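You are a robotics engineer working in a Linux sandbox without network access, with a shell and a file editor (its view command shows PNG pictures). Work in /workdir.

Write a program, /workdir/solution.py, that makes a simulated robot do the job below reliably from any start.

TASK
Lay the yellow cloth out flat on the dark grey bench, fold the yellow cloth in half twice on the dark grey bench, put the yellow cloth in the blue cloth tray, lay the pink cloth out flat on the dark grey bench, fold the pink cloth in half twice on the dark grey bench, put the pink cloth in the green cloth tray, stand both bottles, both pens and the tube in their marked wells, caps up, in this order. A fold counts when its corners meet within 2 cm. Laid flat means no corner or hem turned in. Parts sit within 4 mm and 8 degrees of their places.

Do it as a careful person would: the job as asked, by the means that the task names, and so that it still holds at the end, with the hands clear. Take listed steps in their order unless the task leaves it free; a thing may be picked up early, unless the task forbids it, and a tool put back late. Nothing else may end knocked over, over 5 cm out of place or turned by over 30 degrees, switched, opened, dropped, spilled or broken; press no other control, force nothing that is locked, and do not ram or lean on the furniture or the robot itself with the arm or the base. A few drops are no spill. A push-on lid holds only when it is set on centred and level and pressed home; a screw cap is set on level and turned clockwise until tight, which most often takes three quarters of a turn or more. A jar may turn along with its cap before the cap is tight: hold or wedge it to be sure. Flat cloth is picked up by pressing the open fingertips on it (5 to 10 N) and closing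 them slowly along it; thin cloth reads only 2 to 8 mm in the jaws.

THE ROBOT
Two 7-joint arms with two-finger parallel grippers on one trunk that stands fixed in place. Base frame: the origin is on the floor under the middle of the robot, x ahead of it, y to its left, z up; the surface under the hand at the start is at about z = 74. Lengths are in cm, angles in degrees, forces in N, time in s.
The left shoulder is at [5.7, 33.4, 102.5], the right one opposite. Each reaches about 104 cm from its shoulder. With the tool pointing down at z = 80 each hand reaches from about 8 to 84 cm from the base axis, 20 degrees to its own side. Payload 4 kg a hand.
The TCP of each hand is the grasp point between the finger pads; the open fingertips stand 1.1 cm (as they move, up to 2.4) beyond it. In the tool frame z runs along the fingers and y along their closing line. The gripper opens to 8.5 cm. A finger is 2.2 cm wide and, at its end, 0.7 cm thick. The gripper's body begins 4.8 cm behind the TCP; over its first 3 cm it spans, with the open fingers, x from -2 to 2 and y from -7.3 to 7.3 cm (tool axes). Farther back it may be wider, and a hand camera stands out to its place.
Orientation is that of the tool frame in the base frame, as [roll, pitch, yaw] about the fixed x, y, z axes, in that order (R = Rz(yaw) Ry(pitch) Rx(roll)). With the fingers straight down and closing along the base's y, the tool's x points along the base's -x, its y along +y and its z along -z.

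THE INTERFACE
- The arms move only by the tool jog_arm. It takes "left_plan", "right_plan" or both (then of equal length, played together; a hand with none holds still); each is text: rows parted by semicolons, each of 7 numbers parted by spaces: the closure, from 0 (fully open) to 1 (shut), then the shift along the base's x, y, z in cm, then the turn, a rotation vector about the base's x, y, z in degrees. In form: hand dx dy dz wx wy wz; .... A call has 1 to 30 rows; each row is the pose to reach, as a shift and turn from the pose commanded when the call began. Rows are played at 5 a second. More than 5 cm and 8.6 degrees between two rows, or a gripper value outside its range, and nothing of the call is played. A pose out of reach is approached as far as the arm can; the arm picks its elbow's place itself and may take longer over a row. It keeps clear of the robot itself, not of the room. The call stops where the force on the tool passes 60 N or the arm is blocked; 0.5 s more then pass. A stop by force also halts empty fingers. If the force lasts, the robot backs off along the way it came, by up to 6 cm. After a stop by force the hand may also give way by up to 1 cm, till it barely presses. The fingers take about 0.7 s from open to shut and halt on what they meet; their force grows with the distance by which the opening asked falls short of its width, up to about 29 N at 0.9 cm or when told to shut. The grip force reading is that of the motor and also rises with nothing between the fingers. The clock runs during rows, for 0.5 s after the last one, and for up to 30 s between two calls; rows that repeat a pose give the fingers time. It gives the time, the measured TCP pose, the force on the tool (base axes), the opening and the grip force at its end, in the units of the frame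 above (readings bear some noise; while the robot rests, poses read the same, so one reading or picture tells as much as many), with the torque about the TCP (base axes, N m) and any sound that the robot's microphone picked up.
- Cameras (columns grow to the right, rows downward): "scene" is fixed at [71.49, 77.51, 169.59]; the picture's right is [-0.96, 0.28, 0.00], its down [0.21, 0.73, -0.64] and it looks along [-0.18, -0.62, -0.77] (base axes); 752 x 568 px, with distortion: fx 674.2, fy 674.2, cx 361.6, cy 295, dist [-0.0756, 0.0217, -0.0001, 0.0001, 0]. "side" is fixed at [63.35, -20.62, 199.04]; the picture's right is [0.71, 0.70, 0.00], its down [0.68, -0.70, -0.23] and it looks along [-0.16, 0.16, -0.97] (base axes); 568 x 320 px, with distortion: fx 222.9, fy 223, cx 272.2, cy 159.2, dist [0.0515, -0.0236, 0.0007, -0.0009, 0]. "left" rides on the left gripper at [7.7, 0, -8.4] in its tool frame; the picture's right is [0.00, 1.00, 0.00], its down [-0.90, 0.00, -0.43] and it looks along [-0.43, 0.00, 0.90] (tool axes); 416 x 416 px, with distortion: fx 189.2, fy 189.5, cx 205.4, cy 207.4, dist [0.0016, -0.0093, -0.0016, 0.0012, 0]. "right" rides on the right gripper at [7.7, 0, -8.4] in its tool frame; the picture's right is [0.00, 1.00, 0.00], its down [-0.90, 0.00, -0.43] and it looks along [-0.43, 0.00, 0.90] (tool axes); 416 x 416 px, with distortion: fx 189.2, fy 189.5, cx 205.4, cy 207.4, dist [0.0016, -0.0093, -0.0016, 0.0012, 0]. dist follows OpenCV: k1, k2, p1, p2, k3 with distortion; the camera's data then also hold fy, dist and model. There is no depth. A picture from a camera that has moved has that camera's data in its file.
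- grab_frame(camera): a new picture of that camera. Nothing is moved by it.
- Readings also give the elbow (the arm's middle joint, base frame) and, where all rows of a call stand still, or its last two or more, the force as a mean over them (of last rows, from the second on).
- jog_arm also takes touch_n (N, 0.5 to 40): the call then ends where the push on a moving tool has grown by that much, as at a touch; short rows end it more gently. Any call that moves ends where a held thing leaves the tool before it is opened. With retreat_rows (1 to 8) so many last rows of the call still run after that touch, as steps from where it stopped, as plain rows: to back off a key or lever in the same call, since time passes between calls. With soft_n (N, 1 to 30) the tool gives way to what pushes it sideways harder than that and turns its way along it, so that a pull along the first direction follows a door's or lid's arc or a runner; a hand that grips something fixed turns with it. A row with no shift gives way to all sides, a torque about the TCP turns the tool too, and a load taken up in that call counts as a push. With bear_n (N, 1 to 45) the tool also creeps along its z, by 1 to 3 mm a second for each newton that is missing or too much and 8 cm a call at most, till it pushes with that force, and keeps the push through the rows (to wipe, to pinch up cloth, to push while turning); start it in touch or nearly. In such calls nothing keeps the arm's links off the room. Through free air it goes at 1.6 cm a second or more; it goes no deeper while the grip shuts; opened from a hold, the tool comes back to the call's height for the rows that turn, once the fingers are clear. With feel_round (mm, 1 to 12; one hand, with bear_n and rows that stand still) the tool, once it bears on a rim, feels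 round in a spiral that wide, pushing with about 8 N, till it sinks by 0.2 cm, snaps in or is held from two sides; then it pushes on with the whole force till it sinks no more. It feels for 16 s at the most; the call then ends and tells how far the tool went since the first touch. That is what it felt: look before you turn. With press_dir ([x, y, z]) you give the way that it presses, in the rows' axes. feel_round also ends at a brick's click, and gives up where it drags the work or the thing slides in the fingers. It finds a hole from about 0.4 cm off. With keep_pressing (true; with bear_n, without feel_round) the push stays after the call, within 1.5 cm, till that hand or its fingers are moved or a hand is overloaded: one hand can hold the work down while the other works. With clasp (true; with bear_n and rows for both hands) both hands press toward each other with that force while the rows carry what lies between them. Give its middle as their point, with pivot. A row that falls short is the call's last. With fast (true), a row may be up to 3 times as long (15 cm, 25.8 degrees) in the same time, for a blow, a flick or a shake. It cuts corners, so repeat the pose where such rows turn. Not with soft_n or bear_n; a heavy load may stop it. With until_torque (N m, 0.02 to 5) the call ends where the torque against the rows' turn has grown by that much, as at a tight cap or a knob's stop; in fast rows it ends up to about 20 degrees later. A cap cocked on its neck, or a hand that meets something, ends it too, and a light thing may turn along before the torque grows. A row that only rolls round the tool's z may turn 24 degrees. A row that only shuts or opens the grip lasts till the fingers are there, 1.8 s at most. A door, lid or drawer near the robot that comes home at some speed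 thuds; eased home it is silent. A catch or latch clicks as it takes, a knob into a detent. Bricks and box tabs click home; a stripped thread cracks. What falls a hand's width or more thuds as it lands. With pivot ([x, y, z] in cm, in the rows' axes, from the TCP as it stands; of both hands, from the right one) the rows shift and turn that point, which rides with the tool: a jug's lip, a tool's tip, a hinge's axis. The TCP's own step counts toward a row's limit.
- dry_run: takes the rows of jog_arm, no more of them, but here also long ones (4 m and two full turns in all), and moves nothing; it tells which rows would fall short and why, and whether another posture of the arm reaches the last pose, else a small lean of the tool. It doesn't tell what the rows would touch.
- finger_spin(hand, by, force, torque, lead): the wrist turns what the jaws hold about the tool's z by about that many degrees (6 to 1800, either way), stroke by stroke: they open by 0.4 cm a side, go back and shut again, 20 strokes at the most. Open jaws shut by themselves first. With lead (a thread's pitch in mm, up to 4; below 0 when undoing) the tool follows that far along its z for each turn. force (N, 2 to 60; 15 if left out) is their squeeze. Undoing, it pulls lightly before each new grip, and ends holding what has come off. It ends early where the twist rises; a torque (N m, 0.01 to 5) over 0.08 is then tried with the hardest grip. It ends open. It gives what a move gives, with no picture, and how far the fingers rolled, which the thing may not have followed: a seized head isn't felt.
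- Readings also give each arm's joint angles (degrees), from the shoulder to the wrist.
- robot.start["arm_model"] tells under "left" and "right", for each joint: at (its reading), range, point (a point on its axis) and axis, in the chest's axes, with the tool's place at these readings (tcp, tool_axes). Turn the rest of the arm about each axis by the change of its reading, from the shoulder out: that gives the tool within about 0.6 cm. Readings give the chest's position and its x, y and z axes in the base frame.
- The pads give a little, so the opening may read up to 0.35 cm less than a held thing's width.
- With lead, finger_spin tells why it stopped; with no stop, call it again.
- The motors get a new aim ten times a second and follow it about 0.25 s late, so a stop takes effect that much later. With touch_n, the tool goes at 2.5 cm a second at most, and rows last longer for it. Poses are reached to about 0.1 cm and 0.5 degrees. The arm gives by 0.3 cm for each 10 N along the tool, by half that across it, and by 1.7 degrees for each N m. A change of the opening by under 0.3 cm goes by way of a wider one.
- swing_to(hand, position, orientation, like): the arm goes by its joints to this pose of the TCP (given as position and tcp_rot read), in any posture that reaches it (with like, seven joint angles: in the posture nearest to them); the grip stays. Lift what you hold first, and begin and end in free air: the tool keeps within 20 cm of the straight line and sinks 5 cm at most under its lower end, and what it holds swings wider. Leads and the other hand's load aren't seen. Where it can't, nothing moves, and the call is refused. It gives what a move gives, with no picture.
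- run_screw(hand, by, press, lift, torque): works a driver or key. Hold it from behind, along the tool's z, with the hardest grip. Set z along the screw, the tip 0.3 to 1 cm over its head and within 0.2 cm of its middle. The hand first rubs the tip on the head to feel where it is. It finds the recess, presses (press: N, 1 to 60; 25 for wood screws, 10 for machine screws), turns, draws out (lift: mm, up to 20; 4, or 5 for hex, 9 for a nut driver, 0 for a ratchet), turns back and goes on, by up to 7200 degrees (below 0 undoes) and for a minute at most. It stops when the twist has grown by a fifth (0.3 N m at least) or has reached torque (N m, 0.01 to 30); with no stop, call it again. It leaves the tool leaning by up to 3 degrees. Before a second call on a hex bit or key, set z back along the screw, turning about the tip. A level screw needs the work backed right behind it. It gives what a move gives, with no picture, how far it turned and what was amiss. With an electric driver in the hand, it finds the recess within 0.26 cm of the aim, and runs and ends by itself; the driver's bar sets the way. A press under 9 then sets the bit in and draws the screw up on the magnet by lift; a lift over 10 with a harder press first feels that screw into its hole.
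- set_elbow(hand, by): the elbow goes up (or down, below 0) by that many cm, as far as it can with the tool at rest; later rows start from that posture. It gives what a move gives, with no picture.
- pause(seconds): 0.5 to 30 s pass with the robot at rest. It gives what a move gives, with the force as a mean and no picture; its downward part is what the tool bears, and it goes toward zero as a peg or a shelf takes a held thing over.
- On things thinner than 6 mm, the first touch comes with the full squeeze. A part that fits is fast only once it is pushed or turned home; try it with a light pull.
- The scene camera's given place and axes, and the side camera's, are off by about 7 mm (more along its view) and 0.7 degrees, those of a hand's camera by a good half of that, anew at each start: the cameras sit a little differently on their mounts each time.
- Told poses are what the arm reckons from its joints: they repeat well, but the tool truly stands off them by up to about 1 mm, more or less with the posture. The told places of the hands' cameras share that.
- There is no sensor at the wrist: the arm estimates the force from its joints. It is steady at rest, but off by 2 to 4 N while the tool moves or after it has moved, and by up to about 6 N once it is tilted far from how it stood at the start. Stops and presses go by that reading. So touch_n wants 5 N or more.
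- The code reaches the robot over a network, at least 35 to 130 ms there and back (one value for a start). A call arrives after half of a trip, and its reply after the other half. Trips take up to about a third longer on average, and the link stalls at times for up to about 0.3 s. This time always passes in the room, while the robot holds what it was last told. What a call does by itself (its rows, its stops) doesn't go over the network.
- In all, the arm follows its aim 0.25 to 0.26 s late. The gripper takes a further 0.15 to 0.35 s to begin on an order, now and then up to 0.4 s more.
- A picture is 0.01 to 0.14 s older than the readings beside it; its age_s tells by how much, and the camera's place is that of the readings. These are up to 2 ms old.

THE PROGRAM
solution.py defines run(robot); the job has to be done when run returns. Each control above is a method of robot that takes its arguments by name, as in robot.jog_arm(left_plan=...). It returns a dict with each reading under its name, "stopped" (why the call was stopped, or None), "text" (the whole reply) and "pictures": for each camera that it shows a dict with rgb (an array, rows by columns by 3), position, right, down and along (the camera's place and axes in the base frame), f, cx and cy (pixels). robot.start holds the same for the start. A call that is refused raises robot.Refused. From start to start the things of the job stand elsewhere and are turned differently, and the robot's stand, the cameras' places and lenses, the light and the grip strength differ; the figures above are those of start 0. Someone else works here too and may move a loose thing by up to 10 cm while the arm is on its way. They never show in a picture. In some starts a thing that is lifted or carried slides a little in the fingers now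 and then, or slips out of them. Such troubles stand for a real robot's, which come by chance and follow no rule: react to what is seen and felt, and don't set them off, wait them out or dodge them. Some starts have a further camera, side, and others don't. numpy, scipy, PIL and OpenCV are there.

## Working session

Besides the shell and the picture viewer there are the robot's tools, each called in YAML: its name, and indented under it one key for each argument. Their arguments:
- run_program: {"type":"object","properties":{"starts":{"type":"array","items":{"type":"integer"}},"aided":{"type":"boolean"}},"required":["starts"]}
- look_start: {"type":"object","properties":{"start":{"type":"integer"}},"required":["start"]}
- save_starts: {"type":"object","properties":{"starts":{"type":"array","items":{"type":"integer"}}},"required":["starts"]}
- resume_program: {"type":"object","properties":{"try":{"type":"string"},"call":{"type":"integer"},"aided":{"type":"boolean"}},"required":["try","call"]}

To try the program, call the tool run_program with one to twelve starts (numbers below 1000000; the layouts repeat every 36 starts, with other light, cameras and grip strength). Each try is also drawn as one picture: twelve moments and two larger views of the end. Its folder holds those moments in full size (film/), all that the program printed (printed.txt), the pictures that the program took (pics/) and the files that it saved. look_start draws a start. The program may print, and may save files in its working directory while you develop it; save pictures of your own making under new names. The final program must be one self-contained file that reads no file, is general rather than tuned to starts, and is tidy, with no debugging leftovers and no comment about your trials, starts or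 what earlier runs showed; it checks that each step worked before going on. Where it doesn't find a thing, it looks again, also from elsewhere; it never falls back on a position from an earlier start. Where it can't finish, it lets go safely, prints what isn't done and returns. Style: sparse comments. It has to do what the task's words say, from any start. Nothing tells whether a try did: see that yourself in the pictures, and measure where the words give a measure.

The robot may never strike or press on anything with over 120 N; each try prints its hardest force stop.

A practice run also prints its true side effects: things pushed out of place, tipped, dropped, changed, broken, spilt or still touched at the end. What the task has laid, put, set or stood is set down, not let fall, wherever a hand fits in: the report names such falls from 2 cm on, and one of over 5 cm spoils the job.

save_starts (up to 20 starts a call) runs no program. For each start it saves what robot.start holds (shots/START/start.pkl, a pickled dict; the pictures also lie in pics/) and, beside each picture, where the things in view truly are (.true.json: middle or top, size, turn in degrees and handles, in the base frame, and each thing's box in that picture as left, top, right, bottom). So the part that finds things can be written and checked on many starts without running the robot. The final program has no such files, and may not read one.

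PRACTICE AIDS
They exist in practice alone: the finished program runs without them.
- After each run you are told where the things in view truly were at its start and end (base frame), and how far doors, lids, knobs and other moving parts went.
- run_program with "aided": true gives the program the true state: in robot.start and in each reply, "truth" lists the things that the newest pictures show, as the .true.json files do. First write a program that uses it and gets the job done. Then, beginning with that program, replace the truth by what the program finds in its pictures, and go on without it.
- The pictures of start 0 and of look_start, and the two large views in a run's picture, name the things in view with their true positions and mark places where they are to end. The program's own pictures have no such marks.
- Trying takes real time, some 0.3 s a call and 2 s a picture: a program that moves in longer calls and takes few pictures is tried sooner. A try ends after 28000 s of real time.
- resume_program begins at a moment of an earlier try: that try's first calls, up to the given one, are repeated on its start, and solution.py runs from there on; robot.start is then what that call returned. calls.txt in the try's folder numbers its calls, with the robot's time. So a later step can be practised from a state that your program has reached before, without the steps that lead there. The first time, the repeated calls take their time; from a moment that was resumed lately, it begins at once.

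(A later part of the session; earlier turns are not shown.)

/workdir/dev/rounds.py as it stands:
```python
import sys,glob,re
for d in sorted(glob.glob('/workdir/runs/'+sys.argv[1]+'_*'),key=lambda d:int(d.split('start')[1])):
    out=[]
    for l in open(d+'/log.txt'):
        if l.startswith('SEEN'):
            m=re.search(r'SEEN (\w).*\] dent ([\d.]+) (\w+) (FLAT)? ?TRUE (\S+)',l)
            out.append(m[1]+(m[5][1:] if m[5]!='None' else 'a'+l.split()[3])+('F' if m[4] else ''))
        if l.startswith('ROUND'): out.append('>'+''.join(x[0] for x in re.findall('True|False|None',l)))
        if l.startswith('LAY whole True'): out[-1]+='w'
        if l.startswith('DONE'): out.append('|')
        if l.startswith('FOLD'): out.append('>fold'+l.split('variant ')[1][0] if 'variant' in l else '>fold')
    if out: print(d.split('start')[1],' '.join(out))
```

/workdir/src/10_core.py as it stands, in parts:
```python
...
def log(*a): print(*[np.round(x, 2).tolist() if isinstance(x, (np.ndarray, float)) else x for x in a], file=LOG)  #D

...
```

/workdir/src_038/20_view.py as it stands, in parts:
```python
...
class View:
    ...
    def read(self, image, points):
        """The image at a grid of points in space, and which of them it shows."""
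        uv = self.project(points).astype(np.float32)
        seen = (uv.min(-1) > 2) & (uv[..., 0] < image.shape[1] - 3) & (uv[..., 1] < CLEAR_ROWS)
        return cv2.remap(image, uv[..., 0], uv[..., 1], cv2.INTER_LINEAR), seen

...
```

```bash
cd /workdir && for s in 37 39 40 41 44 50 52 56 65 66; do echo "== $s"; grep -E "^(SEEN|ROUND|LAY|FOLD|STOWED|PARK|UNMOVED)" runs/039_start$s/log.txt | sed -e 's/ at \[\[.*//' | awk '/^SEEN/{printf "%s\n", $0; next} /^ROUND/{printf "   %s", $0; next} {printf " | %s", $0}' | cut -c1-260 | head -40; done | head -c 28000
```

```text
== 37
SEEN pink area 206 [15.6, 20.7, 8.7, 19.4] dent 3.13 whole  TRUE 0.3 79.2 [7.4, 12.6, 11.5, 7.8]
 | PARK 3.4SEEN pink area 176 [19.0, 10.3, 14.0, 18.3] dent 6.67 whole  TRUE 0.24 81.5 [13.5, 3.1, 12.5, 10.9]
 | PARK 25.6SEEN yellow area 226 [16.7, 12.0, 21.1, 15.6] dent 3.56 whole  TRUE 0.31 80.7 [8.0, 13.9, 10.7, 10.4]
   ROUND stale 0 [([67.9, 10.0], True), ([55.6, 10.0], False)] | LAY whole False way 1.0 span 12.69 taut 15.3SEEN yellow area 465 [24.7, 19.1, 17.0, 27.7] dent 2.92 whole  TRUE 0.62 79.9 [19.4, 17.8, 11.7, 26.9]
   ROUND stale 0 [([49.7, 8.3], True), ([43.5, -13.1], True)] | LAY whole True way -1.0 span 21.97 taut 23.49SEEN yellow area 735 [26.4, 27.3, 27.3, 26.9] dent 0.61 whole  TRUE 1.0 75.0 [26.8, 26.9, 27.1, 26.9]
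   ROUND stale 0 [([55.6, 10.7], True), ([56.1, -12.6], True)] | LAY whole True way 1.0 span 22.99 taut 24.33SEEN yellow area 566 [26.6, 22.6, 27.9, 18.8] dent 1.7 whole  TRUE 0.77 76.3 [22.6, 26.3, 19.9, 27.1]
   ROUND stale 1 [([41.4, 10.2], True), ([41.1, -13.1], True)] | LAY whole True way -1.0 span 23.13 taut 24.14SEEN yellow area 719 [27.4, 27.5, 25.8, 26.0] dent 0.96 whole  TRUE 0.97 75.5 [27.3, 27.5, 26.5, 26.5]
   ROUND stale 2 [([57.0, 10.4], True), ([56.5, -13.0], True)] | LAY whole True way 1.0 span 23.19 taut 24.35SEEN yellow area 741 [27.2, 27.1, 27.1, 26.7] dent 0.64 whole FLAT TRUE 0.99 74.8 [27.6, 27.1, 27.3, 27.3]
 | FOLD True 90 variant 0 [([46.3, 10.2, 76.0], 89, [-0.0, -0.0]), ([46.0, -13.1, 76.0], -91, [-0.0, -0.0])] | UNMOVED 0.0SEEN yellow area 372 [13.8, 26.7, 13.0, 27.7] dent 0.64 whole  TRUE 0.51 75.8 [0.9, 27.7, 1.5, 27.4]
 | FOLD False 0 variant 1 [([53.1, 0.3, 76.0], 180, [0.0, -0.0]), ([42.1, 0.4, 76.3], 0, [16.0, -0.0])] | UNMOVED 0.0SEEN yellow area 197 [15.1, 13.4, 14.0, 13.6] dent 2.17 whole  TRUE 0.27 77.3 [3.1, 0.8, 2.9, 0.9]
SEEN yellow area 246 [10.2, 28.2, 14.4, 20.7] dent 3.43 whole  TRUE 0.34 80.2 [19.1, 6.6, 15.3, 6.3]
   ROUND stale 0 [([57.6, 4.4], False), ([43.8, -7.0], False)] | LAY whole False way -1.0 span 18.08 taut 22.72SEEN yellow area 262 [21.0, 22.6, 21.0, 22.6] dent 12.55 whole  TRUE 0.36 80.0 [20.5, 21.5, 14.2, 15.3]
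   ROUND stale 1 [([45.0, -3.0], False), ([35.6, -13.2], False)] | LAY whole False way 1.0 span 14.16 taut 16.86SEEN yellow area 542 [25.5, 25.2, 21.7, 22.6] dent 2.44 whole  TRUE 0.73 77.9 [16.7, 24.6, 19.9, 18.2]
   ROUND stale 0 [([41.6, 6.0], False), ([41.1, -13.1], True)] | LAY whole False way -1.0 span 18.84 taut 19.48SEEN yellow area 633 [24.6, 28.3, 26.9, 21.5] dent 1.68 whole  TRUE 0.85 77.5 [23.0, 21.2, 24.4, 27.1]
   ROUND stale 0 [([52.3, 10.1], True), ([48.2, -12.1], True)] | LAY whole True way 1.0 span 22.39 taut 24.35SEEN yellow area 735 [26.6, 26.9, 27.1, 27.2] dent 0.82 whole  TRUE 0.98 75.4 [25.9, 25.8, 27.2, 27.4]
   ROUND stale 0 [([34.9, -11.7], True), ([58.1, -11.7], True)] | LAY whole True way -1.0 span 23.33 taut 24.17SEEN yellow area 754 [27.8, 27.3, 27.3, 26.7] dent 1.08 whole  TRUE 1.0 75.3 [26.2, 26.7, 27.6, 27.6]
   ROUND stale 1 [([58.3, -11.3], True), ([34.0, -11.1], True)] | LAY whole True way 1.0 span 24.35 taut 24.87SEEN yellow area 746 [27.2, 27.4, 27.0, 27.2] dent 0.76 whole  TRUE 1.0 75.3 [26.4, 26.8, 27.5, 27.3]
   ROUND stale 2 [([34.6, -11.3], True), ([58.2, -11.4], True)] | LAY whole True way -1.0 span 23.5 taut 24.42SEEN yellow area 709 [23.9, 27.5, 28.0, 27.2] dent 1.14 whole  TRUE 0.96 76.9 [26.5, 26.4, 27.1, 23.2]
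   ROUND stale 3 [([54.1, 7.7], True), ([51.4, -15.9], True)] | LAY whole True way 1.0 span 23.3 taut 23.76SEEN yellow area 736 [27.1, 26.8, 27.2, 27.1] dent 1.27 whole  TRUE 1.0 75.0 [25.8, 26.1, 27.1, 27.1]
 | FOLD True 90 variant 2 [([45.8, 10.0, 76.0], 91, [0.0, -0.0]), ([46.3, -13.5, 76.0], -89, [0.0, -0.0])] | UNMOVED 0.0SEEN yellow area 368 [13.3, 26.2, 13.8, 27.8] dent 1.02 whole  TRUE 0.5 76.8 [25.8, 3.8, 27.3, 1.6]
 | FOLD False 0 variant 0 [([53.1, 0.6, 76.0], 180, [0.0, -0.0]), ([42.1, 0.7, 76.3], 0, [16.0, -0.0])] | UNMOVED 0.56SEEN yellow area 205 [13.8, 13.7, 14.4, 15.6] dent 1.16 whole  TRUE 0.28 76.9 [0.7, 4.0, 3.1, 4.0]
 | UNMOVED 0.0SEEN yellow area 204 [14.5, 12.1, 13.2, 18.4] dent 1.46 whole  TRUE 0.28 78.7 [2.3, 8.3, 4.7, 4.5]
SEEN yellow area 194 [14.6, 11.5, 13.5, 17.2] dent 2.03 whole  TRUE 0.28 78.7 [2.3, 8.3, 4.7, 4.5]
SEEN pink area 179 [13.0, 15.7, 12.8, 15.3] dent 2.86 whole  TRUE 0.24 81.5 [13.5, 3.1, 12.5, 10.9]
   ROUND stale 0 [([77.5, 0.5], True), ([85.1, -7.7], False)] | LAY whole False way 1.0 span 11.48 taut 19.74SEEN pink area 396 [25.9, 21.0, 11.4, 24.1] dent 2.17 whole  TRUE 0.53 79.8 [23.3, 3.1, 19.0, 23.3]
   ROUND stale 0 [([43.5, 1.9], True), ([52.7, -7.8], True)]SEEN pink area 394 [25.4, 21.2, 11.4, 24.0] dent 1.94 whole  TRUE 0.53 79.8 [23.3, 3.1, 19.0, 23.3]
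   ROUND stale 1 [([43.6, 2.1], True), ([51.9, -6.8], True)]SEEN pink area 395 [25.4, 21.8, 11.3, 23.8] dent 1.81 whole  TRUE 0.53 79.8 [23.3, 3.1, 19.0, 23.3]
   ROUND stale 2 [([43.5, 2.1], True), ([56.7, -12.3], False)] | LAY whole False way -1.0 span 19.45 taut 21.34SEEN pink area 617 [25.4, 28.0, 27.0, 19.4] dent 2.63 whole  TRUE 0.83 78.0 [21.1, 26.6, 26.9, 23.4]
   ROUND stale 0 [([49.9, 9.5], True), ([53.5, -13.3], True)] | LAY whole True way 1.0 span 22.77 taut 24.69SEEN pink area 741 [27.2, 26.9, 27.2, 27.4] dent 1.83 whole  TRUE 0.98 75.0 [24.3, 25.4, 26.7, 27.3]
   ROUND stale 0 [([36.7, 10.7], True), ([36.1, -13.3], True)] | LAY whole True way -1.0 span 23.76 taut 24.3SEEN pink area 741 [26.8, 26.9, 27.4, 27.0] dent 0.89 whole  TRUE 0.98 74.9 [27.1, 26.9, 27.1, 26.9]
   ROUND stale 1 [([53.6, 10.3], True), ([54.5, -12.8], True)] | LAY whole True way 1.0 span 22.79 taut 23.26SEEN pink area 699 [27.2, 25.8, 27.3, 25.0] dent 1.19 whole  TRUE 0.93 76.0 [25.7, 25.7, 25.1, 27.4]
   ROUND stale 2 [([38.7, 10.3], True), ([39.5, -13.2], True)] | LAY whole True way -1.0 span 23.38 taut 24.46SEEN pink area 748 [27.5, 27.3, 27.0, 27.0] dent 0.77 whole  TRUE 0.99 74.8 [27.3, 26.7, 27.1, 27.5]
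   ROUND stale 3 [([56.5, 8.8], True), ([55.9, -13.7], True)] | LAY whole True way 1.0 span 22.25 taut 22.71
== 39
SEEN pink area 212 [14.1, 22.0, 14.9, 16.1] dent 3.86 whole  TRUE 0.3 79.7 [7.9, 13.2, 13.0, 8.3]
 | PARK 12.6SEEN pink area 159 [13.2, 18.2, 9.0, 15.2] dent 4.59 whole  TRUE 0.23 81.4 [12.1, 16.7, 3.5, 8.5]
 | PARK 28.4SEEN yellow area 217 [19.2, 11.0, 19.2, 14.3] dent 3.44 whole  TRUE 0.3 80.0 [9.5, 14.6, 10.5, 9.2]
   ROUND stale 0 [([68.4, 10.0], False), ([79.8, 0.0], False)] | LAY whole False way 1.0 span 15.0 taut 20.03SEEN yellow area 623 [28.3, 25.1, 21.2, 27.5] dent 4.34 whole  TRUE 0.81 77.0 [26.5, 23.3, 15.8, 21.3]
   ROUND stale 0 [([49.7, 5.5], True), ([43.1, -16.8], True)] | LAY whole True way -1.0 span 23.02 taut 25.56SEEN yellow area 771 [27.6, 28.1, 27.7, 27.2] dent 0.58 whole FLAT TRUE 1.0 74.7 [27.2, 27.1, 27.1, 26.7]
 | FOLD True 90 variant 0 [([52.2, 2.7, 76.0], 82, [-0.0, -0.0]), ([48.7, -21.1, 76.0], -98, [-0.0, -0.0])] | UNMOVED 0.0SEEN yellow area 376 [29.6, 12.8, 27.3, 13.6] dent 1.85 whole  TRUE 0.5 76.2 [26.2, 3.4, 27.3, 1.7]
SEEN yellow area 213 [16.1, 24.3, 6.6, 19.2] dent 4.57 whole  TRUE 0.27 79.3 [1.8, 7.3, 12.0, 14.4]
   ROUND stale 0 [([47.5, -8.9], True), ([58.0, -10.7], False)] | LAY whole False way 1.0 span 10.6 taut 11.89SEEN yellow area 305 [18.9, 18.2, 23.6, 12.6] dent 2.53 whole  TRUE 0.41 79.4 [10.0, 10.1, 8.3, 13.0]
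   ROUND stale 0 [([49.2, -0.4], True), ([59.0, -8.7], False)] | LAY whole False way -1.0 span 12.88 taut 16.43SEEN yellow area 353 [19.3, 19.1, 26.6, 14.3] dent 3.0 whole  TRUE 0.48 78.7 [19.4, 7.8, 12.5, 18.6]
   ROUND stale 0 [([38.0, -8.8], False), ([45.7, -16.6], True)] | LAY whole False way -1.0 span 11.16 taut 12.65SEEN yellow area 470 [20.2, 28.1, 18.1, 23.1] dent 3.33 whole  TRUE 0.63 78.8 [26.1, 18.1, 8.2, 12.3]
   ROUND stale 0 [([55.0, 2.3], True), ([47.0, -17.7], True)] | LAY whole True way 1.0 span 21.62 taut 22.45SEEN yellow area 744 [26.2, 27.2, 27.4, 27.8] dent 0.82 whole  TRUE 0.96 75.7 [26.8, 27.1, 27.4, 25.2]
   ROUND stale 0 [([42.1, 5.3], True), ([42.3, -17.9], True)] | LAY whole True way -1.0 span 22.85 taut 23.56SEEN yellow area 748 [27.1, 27.0, 27.5, 27.3] dent 0.95 whole  TRUE 0.98 75.7 [26.9, 26.5, 26.5, 27.4]
   ROUND stale 1 [([40.7, -15.8], True), ([63.7, -14.2], True)] | LAY whole True way -1.0 span 22.98 taut 24.83SEEN yellow area 738 [27.3, 27.2, 27.4, 26.1] dent 0.8 whole  TRUE 0.98 75.7 [27.0, 26.8, 27.4, 26.7]
   ROUND stale 2 [([62.5, 2.8], True), ([39.2, 4.1], True)] | LAY whole True way -1.0 span 23.43 taut 24.04SEEN yellow area 765 [27.4, 27.9, 27.5, 27.3] dent 1.16 whole  TRUE 1.0 75.7 [27.1, 26.9, 27.0, 27.7]
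   ROUND stale 3 [([61.9, 1.1], True), ([38.8, 2.5], True)] | LAY whole True way -1.0 span 23.21 taut 23.74SEEN yellow area 758 [27.8, 27.8, 26.7, 27.0] dent 0.73 whole  TRUE 0.97 75.3 [27.4, 26.3, 27.3, 27.6]
 | FOLD True 90 variant 1 [([49.7, 5.3, 76.0], 88, [-0.0, -0.0]), ([48.7, -18.5, 76.0], -92, [-0.0, -0.0])] | UNMOVED 0.0SEEN yellow area 384 [13.8, 27.5, 13.0, 29.1] dent 1.83 whole  TRUE 0.52 76.7 [2.9, 27.0, 1.3, 27.8]
 | FOLD False 180 variant 2 [([42.6, -4.2, 76.2], -2, [8.0, -0.0]), ([53.6, -4.5, 76.2], -182, [-8.0, 0.0])] | UNMOVED 0.84SEEN yellow area 209 [14.1, 14.3, 14.7, 16.7] dent 3.69 whole  TRUE 0.29 77.1 [6.3, 2.0, 0.4, 5.0]
 | UNMOVED 0.0SEEN yellow area 188 [15.0, 15.5, 12.2, 12.2] dent 1.46 whole  TRUE 0.26 78.2 [6.6, 6.5, 4.9, 4.9]
 | STOWED [69.0, -34.7] [67.73, -34.17]SEEN pink area 161 [14.1, 18.5, 8.7, 15.9] dent 4.95 whole  TRUE 0.23 81.4 [12.1, 16.7, 3.5, 8.5]
   ROUND stale 0 NoneSEEN pink area 197 [6.7, 24.3, 12.2, 19.4] dent 2.93 whole  TRUE 0.27 81.9 [19.0, 8.7, 12.8, 11.1]
   ROUND stale 0 [([53.5, -6.6], True), ([44.9, -15.5], False)] | LAY whole False way -1.0 span 12.57 taut 15.08SEEN pink area 283 [21.4, 18.7, 28.4, 6.9] dent 2.8 whole  TRUE 0.38 80.5 [21.4, 2.9, 25.3, 16.3]
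   ROUND stale 0 [([39.2, -1.8], False), ([46.0, -19.0], True)] | LAY whole False way 1.0 span 18.58 taut 22.42SEEN pink area 360 [15.6, 23.5, 31.1, 15.5] dent 4.07 whole  TRUE 0.47 78.1 [22.2, 5.3, 26.2, 23.8]
   ROUND stale 0 [([50.0, -4.9], True), ([64.8, -16.8], False)] | LAY whole False way -1.0 span 18.76 taut 22.72SEEN pink area 620 [25.1, 26.1, 27.2, 20.5] dent 2.52 whole  TRUE 0.81 77.9 [23.3, 26.3, 25.1, 23.6]
   ROUND stale 0 [([55.1, 5.5], True), ([58.6, -16.9], True)] | LAY whole True way 1.0 span 22.39 taut 23.17SEEN pink area 764 [27.7, 27.6, 27.1, 27.7] dent 0.61 whole FLAT TRUE 0.99 74.9 [27.3, 27.1, 26.6, 27.2]
 | FOLD True 90 variant 0 [([51.2, 4.7, 76.0], 89, [-0.0, -0.0]), ([51.0, -19.3, 76.0], -91, [-0.0, -0.0])] | UNMOVED 0.0SEEN pink area 379 [13.6, 28.2, 13.2, 27.4] dent 0.41 whole  TRUE 0.5 75.7 [0.5, 27.1, 1.0, 27.5]
 | FOLD False 180 variant 1 [([42.7, -5.1, 76.2], -2, [8.0, -0.0]), ([53.6, -5.5, 76.2], -182, [-8.0, 0.0])] | UNMOVED 0.88SEEN pink area 202 [14.9, 13.6, 14.2, 14.2] dent 1.33 whole  TRUE 0.28 76.5 [0.3, 1.6, 4.1, 4.5]
SEEN pink area 149 [16.4, 13.9, 15.4, 5.6] dent 2.75 whole  TRUE 0.2 79.0 [1.8, 1.8, 9.9, 9.0]
   ROUND stale 0 [([50.4, -12.0], True), ([43.8, -20.9], False)] | LAY whole False way -1.0 span 11.03 taut 13.07
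== 40
SEEN pink area 195 [18.2, 9.0, 25.3, 11.1] dent 2.56 whole  TRUE 0.28 79.9 [7.8, 15.0, 15.6, 7.6]
 | PARK 12.6SEEN pink area 117 [13.5, 11.4, 9.4, 12.0] dent 2.03 whole  TRUE 0.18 81.4 [11.2, 5.0, 7.4, 11.9]
 | PARK 29.0SEEN yellow area 203 [19.3, 13.6, 14.6, 12.4] dent 2.32 whole  TRUE 0.29 79.6 [8.5, 16.9, 11.8, 8.9]
   ROUND stale 0 [([71.0, 7.3], True), ([56.1, 9.2], False)]SEEN yellow area 266 [15.0, 23.1, 7.1, 26.1] dent 1.93 whole  TRUE 0.38 79.7 [11.9, 16.2, 8.5, 13.9]
   ROUND stale 0 [([47.4, 4.4], True), ([33.8, -0.8], True)] | LAY whole False way 1.0 span 14.63 taut 15.47SEEN yellow area 399 [19.4, 24.3, 14.1, 24.1] dent 2.31 whole  TRUE 0.56 78.6 [12.9, 19.6, 7.1, 26.5]
   ROUND stale 0 [([39.8, 8.1], False), ([38.0, -9.5], True)] | LAY whole False way -1.0 span 17.64 taut 20.39SEEN yellow area 677 [23.9, 26.3, 26.7, 26.6] dent 0.73 whole  TRUE 0.93 75.9 [24.5, 26.2, 27.2, 26.5]
   ROUND stale 0 [([55.8, 7.3], True), ([32.6, 8.7], True)] | LAY whole True way -1.0 span 23.21 taut 24.24SEEN yellow area 548 [19.3, 25.0, 22.2, 27.5] dent 1.23 whole  TRUE 0.77 76.3 [25.0, 22.3, 27.7, 20.5]
   ROUND stale 1 [([57.0, 3.1], True), ([50.9, -15.2], True)] | LAY whole False way 1.0 span 18.93 taut 19.56SEEN yellow area 565 [22.3, 27.3, 19.1, 26.7] dent 1.2 whole  TRUE 0.78 76.9 [25.2, 20.2, 27.6, 23.6]
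   ROUND stale 2 [([34.5, 10.1], True), ([33.1, -12.9], True)] | LAY whole True way -1.0 span 22.95 taut 24.01SEEN yellow area 725 [26.7, 26.8, 26.6, 26.8] dent 0.66 whole FLAT TRUE 1.0 75.0 [26.8, 27.0, 27.6, 27.7]
 | FOLD True 90 variant 1 [([46.1, 9.4, 76.0], 91, [0.0, -0.0]), ([46.4, -13.8, 76.0], -89, [0.0, -0.0])] | UNMOVED 0.28SEEN yellow area 342 [13.9, 25.9, 11.4, 28.0] dent 1.3 whole  TRUE 0.47 77.8 [20.9, 10.5, 27.8, 1.6]
SEEN yellow area 229 [19.3, 13.2, 18.2, 13.8] dent 2.86 whole  TRUE 0.33 80.6 [14.8, 8.9, 3.2, 17.5]
   ROUND stale 0 [([41.2, 5.4], False), ([53.4, -5.4], True)] | LAY whole False way 1.0 span 16.32 taut 25.82SEEN yellow area 263 [13.8, 32.1, 13.3, 26.0] dent 7.97 whole  TRUE 0.38 78.9 [13.4, 16.3, 15.4, 17.9]
   ROUND stale 0 [([56.2, 4.6], False), ([57.0, -12.4], False)] | LAY whole False way 1.0 span 16.97 taut 20.2SEEN yellow area 350 [23.0, 26.2, 9.8, 20.9] dent 2.09 whole  TRUE 0.5 77.8 [16.0, 14.1, 10.8, 16.8]
   ROUND stale 0 [([59.4, 4.6], False), ([58.2, -13.4], False)] | LAY whole False way 1.0 span 18.09 taut 19.44SEEN yellow area 382 [22.0, 25.5, 12.0, 21.0] dent 2.23 whole  TRUE 0.53 78.6 [17.2, 18.9, 5.7, 22.6]
   ROUND stale 0 [([54.2, 7.6], False), ([59.6, -10.6], False)] | LAY whole False way 1.0 span 18.97 taut 20.03SEEN yellow area 397 [20.6, 27.4, 14.4, 19.4] dent 1.54 whole  TRUE 0.55 79.0 [14.1, 17.8, 2.8, 20.9]
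   ROUND stale 1 [([59.4, 7.4], False), ([46.2, -7.0], True)] | LAY whole False way -1.0 span 19.29 taut 23.8SEEN yellow area 385 [25.9, 17.5, 26.9, 11.9] dent 2.35 whole  TRUE 0.55 77.4 [11.3, 26.2, 8.6, 22.6]
   ROUND stale 2 [([30.5, 9.7], True), ([35.7, -12.0], True)] | LAY whole True way -1.0 span 22.09 taut 23.87SEEN yellow area 426 [26.9, 26.7, 8.0, 27.0] dent 2.35 whole  TRUE 0.6 77.4 [21.2, 24.3, 2.6, 26.0]
   ROUND stale 0 [([35.2, -11.3], True), ([52.1, -12.4], False)] | LAY whole False way -1.0 span 16.93 taut 18.8SEEN yellow area 606 [21.9, 26.4, 24.6, 25.2] dent 1.15 whole  TRUE 0.82 77.3 [22.9, 21.2, 26.3, 18.7]
   ROUND stale 0 [([51.3, 9.2], True), ([48.8, -12.9], True)] | LAY whole True way 1.0 span 21.9 taut 23.85SEEN yellow area 713 [26.7, 26.5, 26.9, 26.4] dent 2.22 whole  TRUE 0.98 75.3 [23.5, 25.2, 26.8, 27.3]
   ROUND stale 0 [([35.9, -12.3], True), ([58.1, -10.4], True)] | LAY whole True way -1.0 span 22.39 taut 23.91SEEN yellow area 729 [27.4, 26.8, 26.9, 26.5] dent 1.84 whole  TRUE 0.98 75.4 [24.7, 24.5, 27.1, 27.4]
   ROUND stale 1 [([33.3, 9.4], True), ([38.6, -13.6], True)] | LAY whole True way -1.0 span 23.44 taut 24.52SEEN yellow area 708 [26.3, 26.9, 26.4, 26.5] dent 1.48 whole  TRUE 0.98 75.2 [25.4, 24.8, 27.1, 27.1]
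   ROUND stale 2 [([36.9, 9.4], True), ([37.4, -13.8], True)] | LAY whole True way -1.0 span 23.1 taut 24.37SEEN yellow area 702 [26.4, 27.1, 25.9, 26.1] dent 1.38 whole  TRUE 0.97 75.2 [24.9, 25.0, 27.2, 26.7]
   ROUND stale 3 [([37.5, 9.8], True), ([35.5, -13.0], True)] | LAY whole True way -1.0 span 22.7 taut 23.85SEEN yellow area 708 [26.5, 26.9, 26.2, 26.5] dent 1.08 whole  TRUE 0.98 75.2 [24.4, 25.3, 26.8, 27.3]
   ROUND stale 4 [([34.5, -11.2], True), ([57.0, -12.4], True)] | LAY whole True way -1.0 span 22.64 taut 24.16SEEN yellow area 730 [27.2, 26.5, 26.8, 27.0] dent 1.75 whole  TRUE 0.98 75.2 [24.8, 25.0, 27.0, 27.3]
   ROUND stale 5 [([56.8, 8.2], True), ([33.0, 6.7], True)] | LAY whole True way -1.0 span 23.72 taut 24.52SEEN yellow area 649 [27.2, 26.8, 21.2, 27.0] dent 1.87 whole  TRUE 0.91 76.9 [18.8, 25.1, 27.5, 26.9]
   ROUND stale 6 [([59.3, 4.2], True), ([57.2, -16.4], True)] | LAY whole False way 1.0 span 20.86 taut 21.53SEEN yellow area 606 [26.4, 27.5, 18.3, 26.6] dent 1.18 whole  TRUE 0.82 76.7 [16.1, 25.6, 26.8, 26.7]
   ROUND stale 7 NoneSEEN yellow area 219 [14.6, 12.0, 16.9, 16.9] dent 1.81 whole  TRUE 0.31 79.7 [11.3, 7.8, 5.1, 8.8]
== 41
SEEN pink area 212 [20.8, 8.1, 22.6, 11.8] dent 2.4 whole  TRUE 0.31 79.0 [7.6, 14.1, 10.3, 10.2]
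 | PARK 3.0SEEN pink area 157 [14.1, 11.0, 14.2, 14.4] dent 2.19 whole  TRUE 0.23 81.5 [0.5, 7.2, 5.2, 10.4]
 | PARK 28.0SEEN yellow area 217 [16.1, 15.1, 21.1, 12.3] dent 4.71 whole  TRUE 0.3 79.5 [9.0, 12.6, 9.8, 9.1]
   ROUND stale 0 [([53.0, 11.4], False), ([63.0, 2.2], False)] | LAY whole False way 1.0 span 13.76 taut 18.64SEEN yellow area 491 [26.5, 19.8, 22.3, 28.3] dent 6.02 whole  TRUE 0.67 78.3 [27.1, 26.8, 24.9, 10.1]
   ROUND stale 0 [([55.1, 6.3], True), ([41.7, -11.6], True)] | LAY whole True way -1.0 span 22.03 taut 22.92SEEN yellow area 528 [21.4, 27.7, 20.0, 22.5] dent 4.04 whole  TRUE 0.73 77.0 [26.8, 21.0, 27.5, 19.4]
   ROUND stale 0 [([49.3, 4.6], True), ([50.0, -18.6], True)] | LAY whole True way 1.0 span 22.81 taut 24.36SEEN yellow area 739 [27.2, 26.6, 27.1, 27.0] dent 0.53 whole FLAT TRUE 0.99 74.7 [27.4, 27.6, 27.2, 27.2]
 | FOLD True 90 variant 1 [([47.0, 6.1, 76.0], 89, [-0.0, -0.0]), ([46.5, -17.1, 76.0], -91, [-0.0, -0.0])] | UNMOVED 0.0SEEN yellow area 368 [28.1, 13.5, 26.9, 13.1] dent 1.16 whole  TRUE 0.51 75.8 [27.1, 1.5, 27.5, 1.6]
 | FOLD False 180 variant 2 [([42.4, -3.5, 76.2], 0, [8.0, -0.0]), ([53.3, -3.5, 76.2], -180, [-8.0, 0.0])] | UNMOVED 0.0SEEN yellow area 220 [13.0, 13.8, 15.8, 18.3] dent 3.64 whole  TRUE 0.31 76.8 [3.4, 10.0, 4.8, 5.2]
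SEEN yellow area 199 [10.7, 14.7, 14.7, 20.8] dent 3.7 whole  TRUE 0.27 80.6 [8.5, 12.7, 8.7, 13.9]
   ROUND stale 0 [([43.0, -13.2], False), ([53.8, -8.2], False)] | LAY whole False way 1.0 span 12.22 taut 14.68SEEN yellow area 467 [18.3, 20.2, 23.0, 26.9] dent 4.05 whole  TRUE 0.64 79.1 [26.0, 25.8, 10.3, 18.9]
   ROUND stale 0 [([42.7, 2.9], True), ([51.0, -16.9], True)] | LAY whole False way -1.0 span 21.27 taut 25.12SEEN yellow area 427 [14.6, 26.2, 19.2, 28.6] dent 3.65 whole  TRUE 0.58 77.5 [14.2, 25.6, 5.7, 21.8]
   ROUND stale 1 [([41.8, 2.8], True), ([54.0, -13.7], False)] | LAY whole False way 1.0 span 20.37 taut 25.34SEEN yellow area 462 [27.5, 14.1, 25.4, 23.4] dent 1.47 whole  TRUE 0.62 77.6 [22.4, 21.5, 25.9, 11.3]
   ROUND stale 2 [([44.0, -0.2], True), ([52.9, -17.4], True)] | LAY whole False way -1.0 span 19.24 taut 20.53SEEN yellow area 540 [22.7, 25.2, 18.5, 28.2] dent 3.03 whole  TRUE 0.74 77.4 [26.0, 14.5, 26.6, 21.6]
   ROUND stale 0 [([43.9, -4.4], False), ([60.9, -15.7], True)] | LAY whole False way -1.0 span 20.4 taut 24.91SEEN yellow area 426 [26.1, 23.6, 22.3, 14.1] dent 3.32 whole  TRUE 0.57 78.5 [19.3, 19.4, 7.5, 22.2]
   ROUND stale 1 [([39.3, 7.3], False), ([46.5, -9.2], True)] | LAY whole False way 1.0 span 17.94 taut 19.68SEEN yellow area 648 [27.7, 21.3, 25.4, 28.4] dent 2.35 whole  TRUE 0.87 76.3 [18.8, 20.9, 26.0, 26.4]
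   ROUND stale 0 [([39.3, 3.7], True), ([45.5, -18.5], True)] | LAY whole True way -1.0 span 22.74 taut 24.04SEEN yellow area 674 [24.0, 26.5, 26.8, 26.8] dent 3.18 whole  TRUE 0.91 76.5 [16.8, 24.8, 27.6, 26.8]
   ROUND stale 0 [([57.3, 0.7], True), ([33.9, 3.7], True)] | LAY whole True way -1.0 span 23.76 taut 24.43SEEN yellow area 733 [27.3, 27.0, 26.6, 26.8] dent 0.61 whole FLAT TRUE 0.99 74.9 [26.5, 26.5, 27.3, 27.5]
 | FOLD True 90 variant 0 [([50.0, 3.7, 76.0], 78, [-0.0, -0.0]), ([45.0, -19.1, 76.0], -102, [-0.0, -0.0])] | UNMOVED 0.0SEEN yellow area 375 [13.4, 27.5, 13.4, 27.1] dent 0.36 whole  TRUE 0.5 75.5 [27.2, 0.3, 27.3, 0.3]
 | FOLD False 180 variant 1 [([42.6, -4.6, 76.2], 1, [8.0, 0.0]), ([53.6, -4.5, 76.2], -179, [-8.0, -0.0])] | UNMOVED 0.0SEEN yellow area 201 [13.1, 14.0, 14.0, 16.2] dent 3.2 whole  TRUE 0.28 76.3 [4.8, 4.7, 2.0, 1.7]
 | UNMOVED 0.0SEEN yellow area 165 [13.5, 10.5, 13.3, 14.7] dent 1.84 whole  TRUE 0.26 78.4 [4.4, 5.4, 4.7, 4.0]
 | STOWED [59.3, -34.6] [59.73, -34.17]SEEN pink area 159 [14.2, 11.6, 14.4, 14.3] dent 1.97 whole  TRUE 0.23 81.5 [0.5, 7.2, 5.2, 10.4]
   ROUND stale 0 [([79.4, -1.4], True), ([82.1, -13.1], False)] | LAY whole False way -1.0 span 12.71 taut 18.54SEEN pink area 344 [19.7, 25.3, 25.9, 11.1] dent 3.82 whole  TRUE 0.45 79.4 [12.0, 19.4, 23.7, 12.4]
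   ROUND stale 0 [([36.6, -15.7], False), ([49.0, -11.7], True)] | LAY whole False way -1.0 span 12.93 taut 14.35SEEN pink area 410 [20.2, 21.5, 18.6, 23.4] dent 6.03 whole  TRUE 0.55 79.7 [9.2, 19.7, 18.7, 14.8]
   ROUND stale 0 [([48.0, 5.3], False), ([48.9, -9.3], True)] | LAY whole False way 1.0 span 14.11 taut 14.5SEEN pink area 489 [23.3, 19.5, 19.4, 26.5] dent 1.24 whole  TRUE 0.66 78.2 [21.6, 22.7, 18.6, 13.0]
   ROUND stale 0 [([39.4, 2.1], True), ([42.6, -15.3], True)] | LAY whole False way -1.0 span 17.47 taut 18.61SEEN pink area 538 [22.2, 22.5, 21.6, 25.7] dent 2.2 whole  TRUE 0.71 78.8 [18.5, 22.1, 22.8, 23.9]
   ROUND stale 0 [([48.9, 3.6], False), ([58.9, -14.2], True)] | LAY whole False way 1.0 span 20.45 taut 24.27SEEN pink area 449 [22.9, 21.3, 19.3, 22.0] dent 2.55 whole  TRUE 0.6 78.3 [11.6, 23.1, 19.9, 17.5]
   ROUND stale 1 [([44.2, -8.3], True), ([61.1, -15.2], True)] | LAY whole False way -1.0 span 18.32 taut 19.11SEEN pink area 453 [24.1, 23.9, 24.1, 23.9] dent 7.18 whole  TRUE 0.61 77.3 [14.9, 20.5, 23.1, 14.0]
   ROUND stale 2 [([42.5, 0.8], True), ([62.8, -2.5], True)] | LAY whole False way 1.0 span 20.51 taut 21.29SEEN pink area 544 [23.0, 22.7, 24.4, 22.9] dent 1.42 whole  TRUE 0.72 78.5 [24.1, 17.9, 19.3, 19.6]
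   ROUND stale 3 [([29.9, -13.9], True), ([46.3, -14.3], True)]
== 44
SEEN pink area 229 [20.1, 14.4, 22.9, 13.7] dent 5.89 whole  TRUE 0.34 78.0 [13.3, 12.4, 12.2, 11.6]
 | PARK 8.0SEEN pink area 146 [12.4, 10.7, 16.0, 10.8] dent 1.93 whole  TRUE 0.21 81.1 [8.8, 3.4, 4.3, 14.2]
 | PARK 28.0SEEN yellow area 207 [12.2, 12.1, 22.2, 15.5] dent 3.83 whole  TRUE 0.3 80.2 [8.9, 10.9, 8.7, 8.8]
   ROUND stale 0 [([68.0, 5.4], False), ([76.8, -3.0], False)] | LAY whole False way -1.0 span 12.33 taut 16.36SEEN yellow area 214 [13.0, 24.3, 8.7, 17.7] dent 2.17 whole  TRUE 0.3 79.5 [8.4, 9.1, 16.3, 3.8]
   ROUND stale 1 [([38.2, -3.8], False), ([39.8, -19.8], False)] | LAY whole False way 1.0 span 16.23 taut 19.37SEEN yellow area 456 [21.0, 24.0, 23.6, 19.3] dent 5.35 whole  TRUE 0.62 79.1 [17.2, 16.1, 19.1, 20.9]
   ROUND stale 0 [([57.6, -8.5], True), ([40.0, -9.4], True)] | LAY whole False way -1.0 span 17.57 taut 18.21SEEN yellow area 536 [23.8, 22.4, 22.1, 23.8] dent 1.86 whole  TRUE 0.74 77.3 [22.2, 25.3, 14.6, 25.6]
   ROUND stale 0 [([41.6, -9.0], False), ([62.1, -17.9], True)] | LAY whole False way -1.0 span 22.5 taut 26.14SEEN yellow area 590 [24.6, 25.4, 25.3, 22.7] dent 2.41 whole  TRUE 0.79 76.5 [23.3, 23.7, 25.4, 15.6]
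   ROUND stale 0 [([51.3, -13.4], True), ([32.3, -22.9], True)] | LAY whole False way 1.0 span 21.25 taut 22.7SEEN yellow area 658 [22.4, 26.9, 26.2, 27.1] dent 1.2 whole  TRUE 0.89 77.3 [22.1, 23.2, 25.6, 27.5]
   ROUND stale 0 [([32.3, -0.4], True), ([33.1, -23.7], True)] | LAY whole True way -1.0 span 23.3 taut 24.14SEEN yellow area 718 [26.8, 26.4, 26.5, 26.9] dent 0.94 whole  TRUE 0.95 76.9 [26.2, 26.3, 27.0, 26.9]
   ROUND stale 0 [([59.2, -3.5], True), ([36.2, -2.3], True)] | LAY whole True way -1.0 span 23.04 taut 23.72SEEN yellow area 708 [26.2, 26.7, 27.0, 26.2] dent 1.45 whole  TRUE 0.95 76.8 [25.9, 26.7, 26.9, 26.2]
   ROUND stale 1 [([58.0, -3.1], True), ([35.2, -2.3], True)] | LAY whole True way -1.0 span 22.64 taut 23.17SEEN yellow area 712 [27.4, 25.6, 26.6, 26.9] dent 1.12 whole  TRUE 0.95 76.8 [27.5, 26.7, 26.4, 25.9]
   ROUND stale 2 [([58.9, -2.9], True), ([35.7, -2.9], True)] | LAY whole True way -1.0 span 23.21 taut 24.56SEEN yellow area 573 [27.0, 24.0, 24.9, 19.7] dent 0.98 whole  TRUE 0.78 76.8 [26.7, 20.9, 26.2, 15.5]
   ROUND stale 3 [([48.2, -1.0], True), ([45.8, -24.7], True)] | LAY whole True way -1.0 span 23.73 taut 25.27SEEN yellow area 589 [26.9, 21.3, 26.7, 22.0] dent 0.55 whole  TRUE 0.8 77.3 [26.6, 16.4, 26.9, 17.2]
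   ROUND stale 4 [([36.5, 0.3], True), ([44.2, -22.1], True)] | LAY whole True way -1.0 span 23.56 taut 24.14SEEN yellow area 503 [27.3, 18.0, 27.4, 18.2] dent 0.48 whole  TRUE 0.68 75.5 [27.4, 10.1, 27.4, 10.2]
   ROUND stale 5 [([47.8, 0.4], True), ([49.3, -22.8], True)] | LAY whole True way 1.0 span 23.0 taut 23.39SEEN yellow area 672 [26.5, 26.6, 23.0, 27.3] dent 1.38 whole  TRUE 0.91 76.1 [27.4, 27.1, 26.6, 22.9]
   ROUND stale 6 [([36.1, -16.6], True), ([57.5, -21.2], True)] | LAY whole True way -1.0 span 21.97 taut 23.25SEEN yellow area 740 [27.4, 26.6, 27.4, 27.1] dent 0.78 whole  TRUE 0.98 74.8 [27.5, 27.2, 26.9, 27.0]
   ROUND stale 7 NoneSEEN yellow area 206 [9.8, 22.5, 11.0, 17.6] dent 2.38 whole  TRUE 0.28 79.6 [7.3, 12.2, 8.2, 11.7]
   ROUND stale 0 [([45.2, -11.5], True), ([45.1, -23.3], False)] | LAY whole False way -1.0 span 11.56 taut 13.68SEEN yellow area 263 [20.5, 16.0, 23.0, 11.4] dent 5.82 whole  TRUE 0.34 78.3 [1.3, 17.9, 5.8, 13.6]
   ROUND stale 0 [([38.2, -3.4], True), ([37.0, -19.0], False)] | LAY whole False way 1.0 span 15.18 taut 17.0SEEN yellow area 487 [27.1, 20.2, 19.8, 24.9] dent 2.66 whole  TRUE 0.66 79.0 [21.4, 26.2, 14.8, 16.1]
== 50
SEEN pink area 209 [17.0, 8.1, 22.6, 15.1] dent 3.37 whole  TRUE 0.31 79.2 [6.9, 11.9, 9.3, 8.5]
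 | PARK 2.6SEEN pink area 267 [18.1, 13.6, 18.8, 18.4] dent 5.67 whole  TRUE 0.38 81.5 [9.4, 11.6, 16.0, 17.5]
 | PARK 22.8SEEN yellow area 191 [19.0, 9.5, 17.8, 13.2] dent 3.39 whole  TRUE 0.27 80.4 [7.5, 18.1, 10.8, 8.4]
   ROUND stale 0 [([62.9, 6.2], True), ([71.9, -3.3], False)] | LAY whole False way 1.0 span 13.0 taut 17.49SEEN yellow area 359 [17.2, 17.8, 22.6, 22.8] dent 5.6 whole  TRUE 0.49 80.1 [18.2, 17.2, 20.4, 9.8]
   ROUND stale 0 [([44.9, -14.2], True), ([53.8, -24.5], False)] | LAY whole False way -1.0 span 13.67 taut 14.08SEEN yellow area 451 [22.9, 21.5, 16.9, 25.3] dent 2.73 whole  TRUE 0.61 78.3 [26.5, 15.9, 17.9, 13.7]
   ROUND stale 0 [([51.5, -13.0], True), ([30.3, -13.6], True)] | LAY whole False way -1.0 span 21.29 taut 24.13SEEN yellow area 407 [28.0, 17.8, 27.9, 16.1] dent 5.47 whole  TRUE 0.55 79.1 [25.3, 16.2, 24.4, 11.8]
   ROUND stale 1 [([47.5, -3.2], True), ([54.2, -17.6], False)] | LAY whole False way 1.0 span 15.68 taut 17.32SEEN yellow area 565 [27.5, 20.1, 26.4, 21.1] dent 1.97 whole  TRUE 0.76 78.1 [27.0, 22.6, 22.9, 21.0]
   ROUND stale 0 [([41.5, -9.0], True), ([43.1, -29.5], True)] | LAY whole False way -1.0 span 20.6 taut 22.14SEEN yellow area 643 [23.7, 27.2, 22.7, 27.7] dent 0.58 whole  TRUE 0.84 76.9 [26.8, 20.0, 26.9, 22.8]
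   ROUND stale 0 [([59.3, -7.1], True), ([59.2, -30.4], True)] | LAY whole True way 1.0 span 23.06 taut 24.08SEEN yellow area 745 [27.1, 27.4, 27.4, 27.5] dent 3.19 whole  TRUE 0.99 75.5 [24.8, 22.6, 27.3, 27.5]
   ROUND stale 0 [([59.0, -7.4], True), ([36.0, -5.9], True)] | LAY whole True way -1.0 span 23.14 taut 24.41SEEN yellow area 675 [28.6, 27.3, 20.3, 28.4] dent 1.12 whole  TRUE 0.9 76.3 [27.4, 27.4, 17.7, 25.7]
   ROUND stale 1 [([45.3, -7.0], True), ([35.4, -29.2], True)] | LAY whole True way -1.0 span 24.15 taut 25.66SEEN yellow area 699 [26.4, 27.8, 27.6, 24.9] dent 2.85 whole  TRUE 0.94 76.1 [27.2, 27.5, 20.1, 23.7]
   ROUND stale 2 [([49.0, -0.0], True), ([54.7, -23.0], True)] | LAY whole True way 1.0 span 23.35 taut 24.51SEEN yellow area 737 [27.3, 27.0, 26.9, 27.0] dent 1.61 whole  TRUE 0.98 75.4 [27.1, 27.0, 25.2, 25.1]
   ROUND stale 3 [([33.9, -26.7], True), ([57.6, -26.9], True)] | LAY whole True way -1.0 span 23.47 taut 24.17SEEN yellow area 681 [23.2, 26.9, 27.4, 26.9] dent 2.02 whole  TRUE 0.91 76.0 [24.3, 24.7, 25.2, 25.4]
   ROUND stale 4 [([54.7, -11.2], True), ([53.5, -30.4], True)] | LAY whole False way 1.0 span 19.65 taut 20.61SEEN yellow area 537 [22.0, 27.3, 17.4,
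```

```bash
cd /workdir && python3 dev/rounds.py 039; cat > dev/spyf.py <<'E'
import sys,glob,re,numpy as np
for d in sorted(glob.glob('/workdir/runs/'+sys.argv[1]+'_*')):
    L=open(d+'/log.txt').read().splitlines()
    for i,l in enumerate(L):
        if l.startswith('FOLD '+sys.argv[2]):
            print(d.split('start')[1],l[:150])
            for m in L[i+1:]:
                if m.startswith('SPY'): print('    ',m[:160])
                if m.startswith('SEEN'): print('     ->',m[m.index('TRUE'):]); break
E
python3 dev/spyf.py 039 False
```

```text
37 p.3 p.24 | y.31 >TF y.62 >TTw y.0 >TTw y.77 >TTw y.97 >TTw y.99F >fold0 y.51 >fold1 y.27 y.34 >FF y.36 >FF y.73 >FT y.85 >TTw y.98 >TTw y.0 >TTw y.0 >TTw y.96 >TTw y.0 >fold2 y.5 >fold0 y.28 y.28 y.28 | p.24 >TF p.53 >TT p.53 >TT p.53 >TF p.83 >TTw p.98 >TTw p.98 >TTw p.93 >TTw p.99 >TTw
39 p.3 p.23 | y.3 >FF y.81 >TTw y.0F >fold0 y.5 y.27 >TF y.41 >TF y.48 >FT y.63 >TTw y.96 >TTw y.98 >TTw y.98 >TTw y.0 >TTw y.97 >fold1 y.52 >fold2 y.29 y.26 | p.23 >N p.27 >TF p.38 >FT p.47 >TF p.81 >TTw p.99F >fold0 p.5 >fold1 p.28 p.2 >TF
40 p.28 p.18 | y.29 >TF y.38 >TT y.56 >FT y.93 >TTw y.77 >TT y.78 >TTw y.0F >fold1 y.47 y.33 >FT y.38 >FF y.5 >FF y.53 >FF y.55 >FT y.55 >TTw y.6 >TF y.82 >TTw y.98 >TTw y.98 >TTw y.98 >TTw y.97 >TTw y.98 >TTw y.98 >TTw y.91 >TT y.82 >N y.31
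41 p.31 p.23 | y.3 >FF y.67 >TTw y.73 >TTw y.99F >fold1 y.51 >fold2 y.31 y.27 >FF y.64 >TT y.58 >TF y.62 >TT y.74 >FT y.57 >FT y.87 >TTw y.91 >TTw y.99F >fold0 y.5 >fold1 y.28 y.26 | p.23 >TF p.45 >FT p.55 >FT p.66 >TT p.71 >FT p.6 >TT p.61 >TT p.72 >TT
44 p.34 p.21 | y.3 >FF y.3 >FF y.62 >TT y.74 >FT y.79 >TT y.89 >TTw y.95 >TTw y.95 >TTw y.95 >TTw y.78 >TTw y.8 >TTw y.68 >TTw y.91 >TTw y.98 >N y.28 >TF y.34 >TF y.66
47 p.3 p.3 p.3 p.3 p.3
50 p.31 p.38 | y.27 >TF y.49 >TF y.61 >TT y.55 >TF y.76 >TT y.84 >TTw y.99 >TTw y.9 >TTw y.94 >TTw y.98 >TTw y.91 >TT y.73 >TTw y.88 >TTw y.79 >N y.27 >TF y.49 >FF y.43
52 p.27 p.19 | y.32 >FF y.45 >TF y.78 >TTw y.98 >TTw y.97 >TTw y.76 >TTw y.84 >TTw y.91 >TTw y.89 >TTw y.98 >TTw y.94 >N y.28 >FF y.67 >TT y.78 >TTw y.76 >TF y.68 >FF y.7
56 p.29 p.25 | y.3 >FF y.79 >TTw y.8 >TTw y.0F >fold1 y.54 y.27 >TF y.27 >TF y.27 >FF y.26 >FF y.34 >FF y.39 >FF y.35 >FT y.62 >FT y.82 >TTw y.87 >TTw y.99 >TTw y.84 >TTw y.99F >fold2 y.51 >fold0 y.29 y.26 | p.25 >FF p.49 >TF p.41 >FT p.9 >TT p.76 >TT
65 p.31 p.2 | y.32 >TF y.63 >TT y.67 >TF y.55 >TF y.64 >TT y.73 >TT y.75 >TT y.74 >TT y.69 >FT y.68 >N y.26 >FF y.36 >FT y.41 >FF y.38 >FT y.7 >TT y.7 >TT y.72
66 p.31 p.31 | y.32 >FT y.31 >FF y.39 >TF y.4 >FF y.54 >FT y.56 >FF y.64 >TF y.88 >TTw y.96 >TTw y.98 >TTw y.91 >FF y.89 >TTw y.98 >TTw y.97 >TTw y.99 >TTw y.79 >N y.23
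37 FOLD False 0 variant 1 [([53.1, 0.3, 76.0], 180, [0.0, -0.0]), ([42.1, 0.4, 76.3], 0, [16.0, -0.0])]
     SPY hanging 91.4 [[39.8, 11.0, 78.5], [42.0, 11.2, 77.0], [42.2, 12.7, 76.7], [40.1, 13.4, 79.4]]
     SPY laid 78.1 [[39.9, -2.7, 74.1], [42.3, -0.7, 74.2], [42.2, 0.1, 74.3], [40.4, -2.2, 74.5]]
     -> TRUE 0.27 77.3 [3.1, 0.8, 2.9, 0.9] at [[39.9, -2.7, 74.1], [42.3, -0.7, 74.2], [42.3, 0.1, 74.3], [40.4, -2.1, 74.5]]
37 FOLD False 0 variant 0 [([53.1, 0.6, 76.0], 180, [0.0, -0.0]), ([42.1, 0.7, 76.3], 0, [16.0, -0.0])]
     SPY hanging 91.2 [[44.8, 11.2, 76.3], [44.8, 12.5, 78.1], [41.9, 13.5, 77.6], [43.0, 10.1, 78.7]]
     SPY laid 77.9 [[45.3, 0.4, 74.1], [45.8, -0.2, 74.3], [41.8, 0.6, 74.1], [42.5, -2.3, 74.1]]
     -> TRUE 0.28 76.9 [0.7, 4.0, 3.1, 4.0] at [[45.3, 0.5, 74.1], [45.7, -0.1, 74.3], [41.8, 0.7, 74.1], [42.5, -2.3, 74.1]]
39 FOLD False 180 variant 2 [([42.6, -4.2, 76.2], -2, [8.0, -0.0]), ([53.6, -4.5, 76.2], -182, [-8.0, 0.0])]
     SPY hanging 91.4 [[46.7, 5.9, 75.6], [41.4, 7.9, 79.4], [42.6, 4.6, 77.6], [42.5, 5.3, 78.5]]
     SPY laid 78.3 [[46.9, -4.0, 74.4], [41.7, -7.4, 75.2], [43.4, -7.1, 74.2], [43.2, -7.5, 74.4]]
     -> TRUE 0.29 77.1 [6.3, 2.0, 0.4, 5.0] at [[46.9, -4.0, 74.4], [41.7, -7.4, 75.2], [43.4, -7.1, 74.2], [43.2, -7.4, 74.4]]
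39 FOLD False 180 variant 1 [([42.7, -5.1, 76.2], -2, [8.0, -0.0]), ([53.6, -5.5, 76.2], -182, [-8.0, 0.0])]
     SPY hanging 91.0 [[41.9, 7.5, 77.1], [42.4, 7.3, 76.7], [43.5, 6.3, 76.8], [41.3, 4.5, 78.8]]
     SPY laid 77.9 [[41.7, -4.9, 74.3], [42.0, -4.8, 74.1], [42.9, -5.9, 74.1], [40.4, -9.3, 74.1]]
     -> TRUE 0.28 76.5 [0.3, 1.6, 4.1, 4.5] at [[41.7, -5.0, 74.3], [41.9, -4.8, 74.1], [42.9, -6.0, 74.1], [40.4, -9.3, 74.1]]
41 FOLD False 180 variant 2 [([42.4, -3.5, 76.2], 0, [8.0, -0.0]), ([53.3, -3.5, 76.2], -180, [-8.0, 0.0])]
     SPY hanging 91.5 [[42.8, 7.8, 77.0], [41.9, 4.7, 79.0], [46.9, 3.2, 74.8], [46.7, 5.4, 74.3]]
     SPY laid 78.1 [[42.2, -3.5, 74.1], [42.0, -6.8, 74.1], [51.3, -3.3, 74.1], [47.1, -1.3, 75.1]]
     -> TRUE 0.31 76.8 [3.4, 10.0, 4.8, 5.2] at [[42.3, -3.4, 74.1], [42.0, -6.8, 74.1], [51.3, -3.2, 74.1], [47.0, -1.3, 75.1]]
41 FOLD False 180 variant 1 [([42.6, -4.6, 76.2], 1, [8.0, 0.0]), ([53.6, -4.5, 76.2], -179, [-8.0, -0.0])]
     SPY hanging 91.2 [[40.1, 5.6, 78.7], [43.5, 7.6, 75.1], [40.0, 7.0, 79.3], [39.8, 5.8, 79.1]]
     SPY laid 77.7 [[39.7, -6.6, 74.1], [42.9, -2.9, 74.1], [39.5, -6.1, 74.2], [39.3, -8.1, 74.2]]
     -> TRUE 0.28 76.3 [4.8, 4.7, 2.0, 1.7] at [[39.7, -6.5, 74.1], [42.9, -2.9, 74.1], [39.5, -6.1, 74.2], [39.3, -8.1, 74.2]]
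56 FOLD False 0 variant 0 [([54.2, 0.1, 76.0], 178, [-0.0, 0.0]), ([43.2, 0.4, 76.3], -2, [16.0, -0.0])]
     SPY hanging 91.0 [[45.9, 12.4, 74.6], [42.9, 13.2, 78.5], [42.8, 9.1, 77.1], [46.9, 9.1, 75.9]]
     SPY laid 78.0 [[46.2, 1.9, 74.1], [42.9, -1.2, 75.3], [42.2, -1.8, 74.1], [47.6, -0.6, 74.1]]
     -> TRUE 0.29 77.0 [4.6, 1.7, 5.5, 2.9] at [[45.3, 1.9, 74.1], [42.5, -1.5, 75.5], [41.8, -2.2, 74.1], [47.0, -0.4, 74.1]]
```

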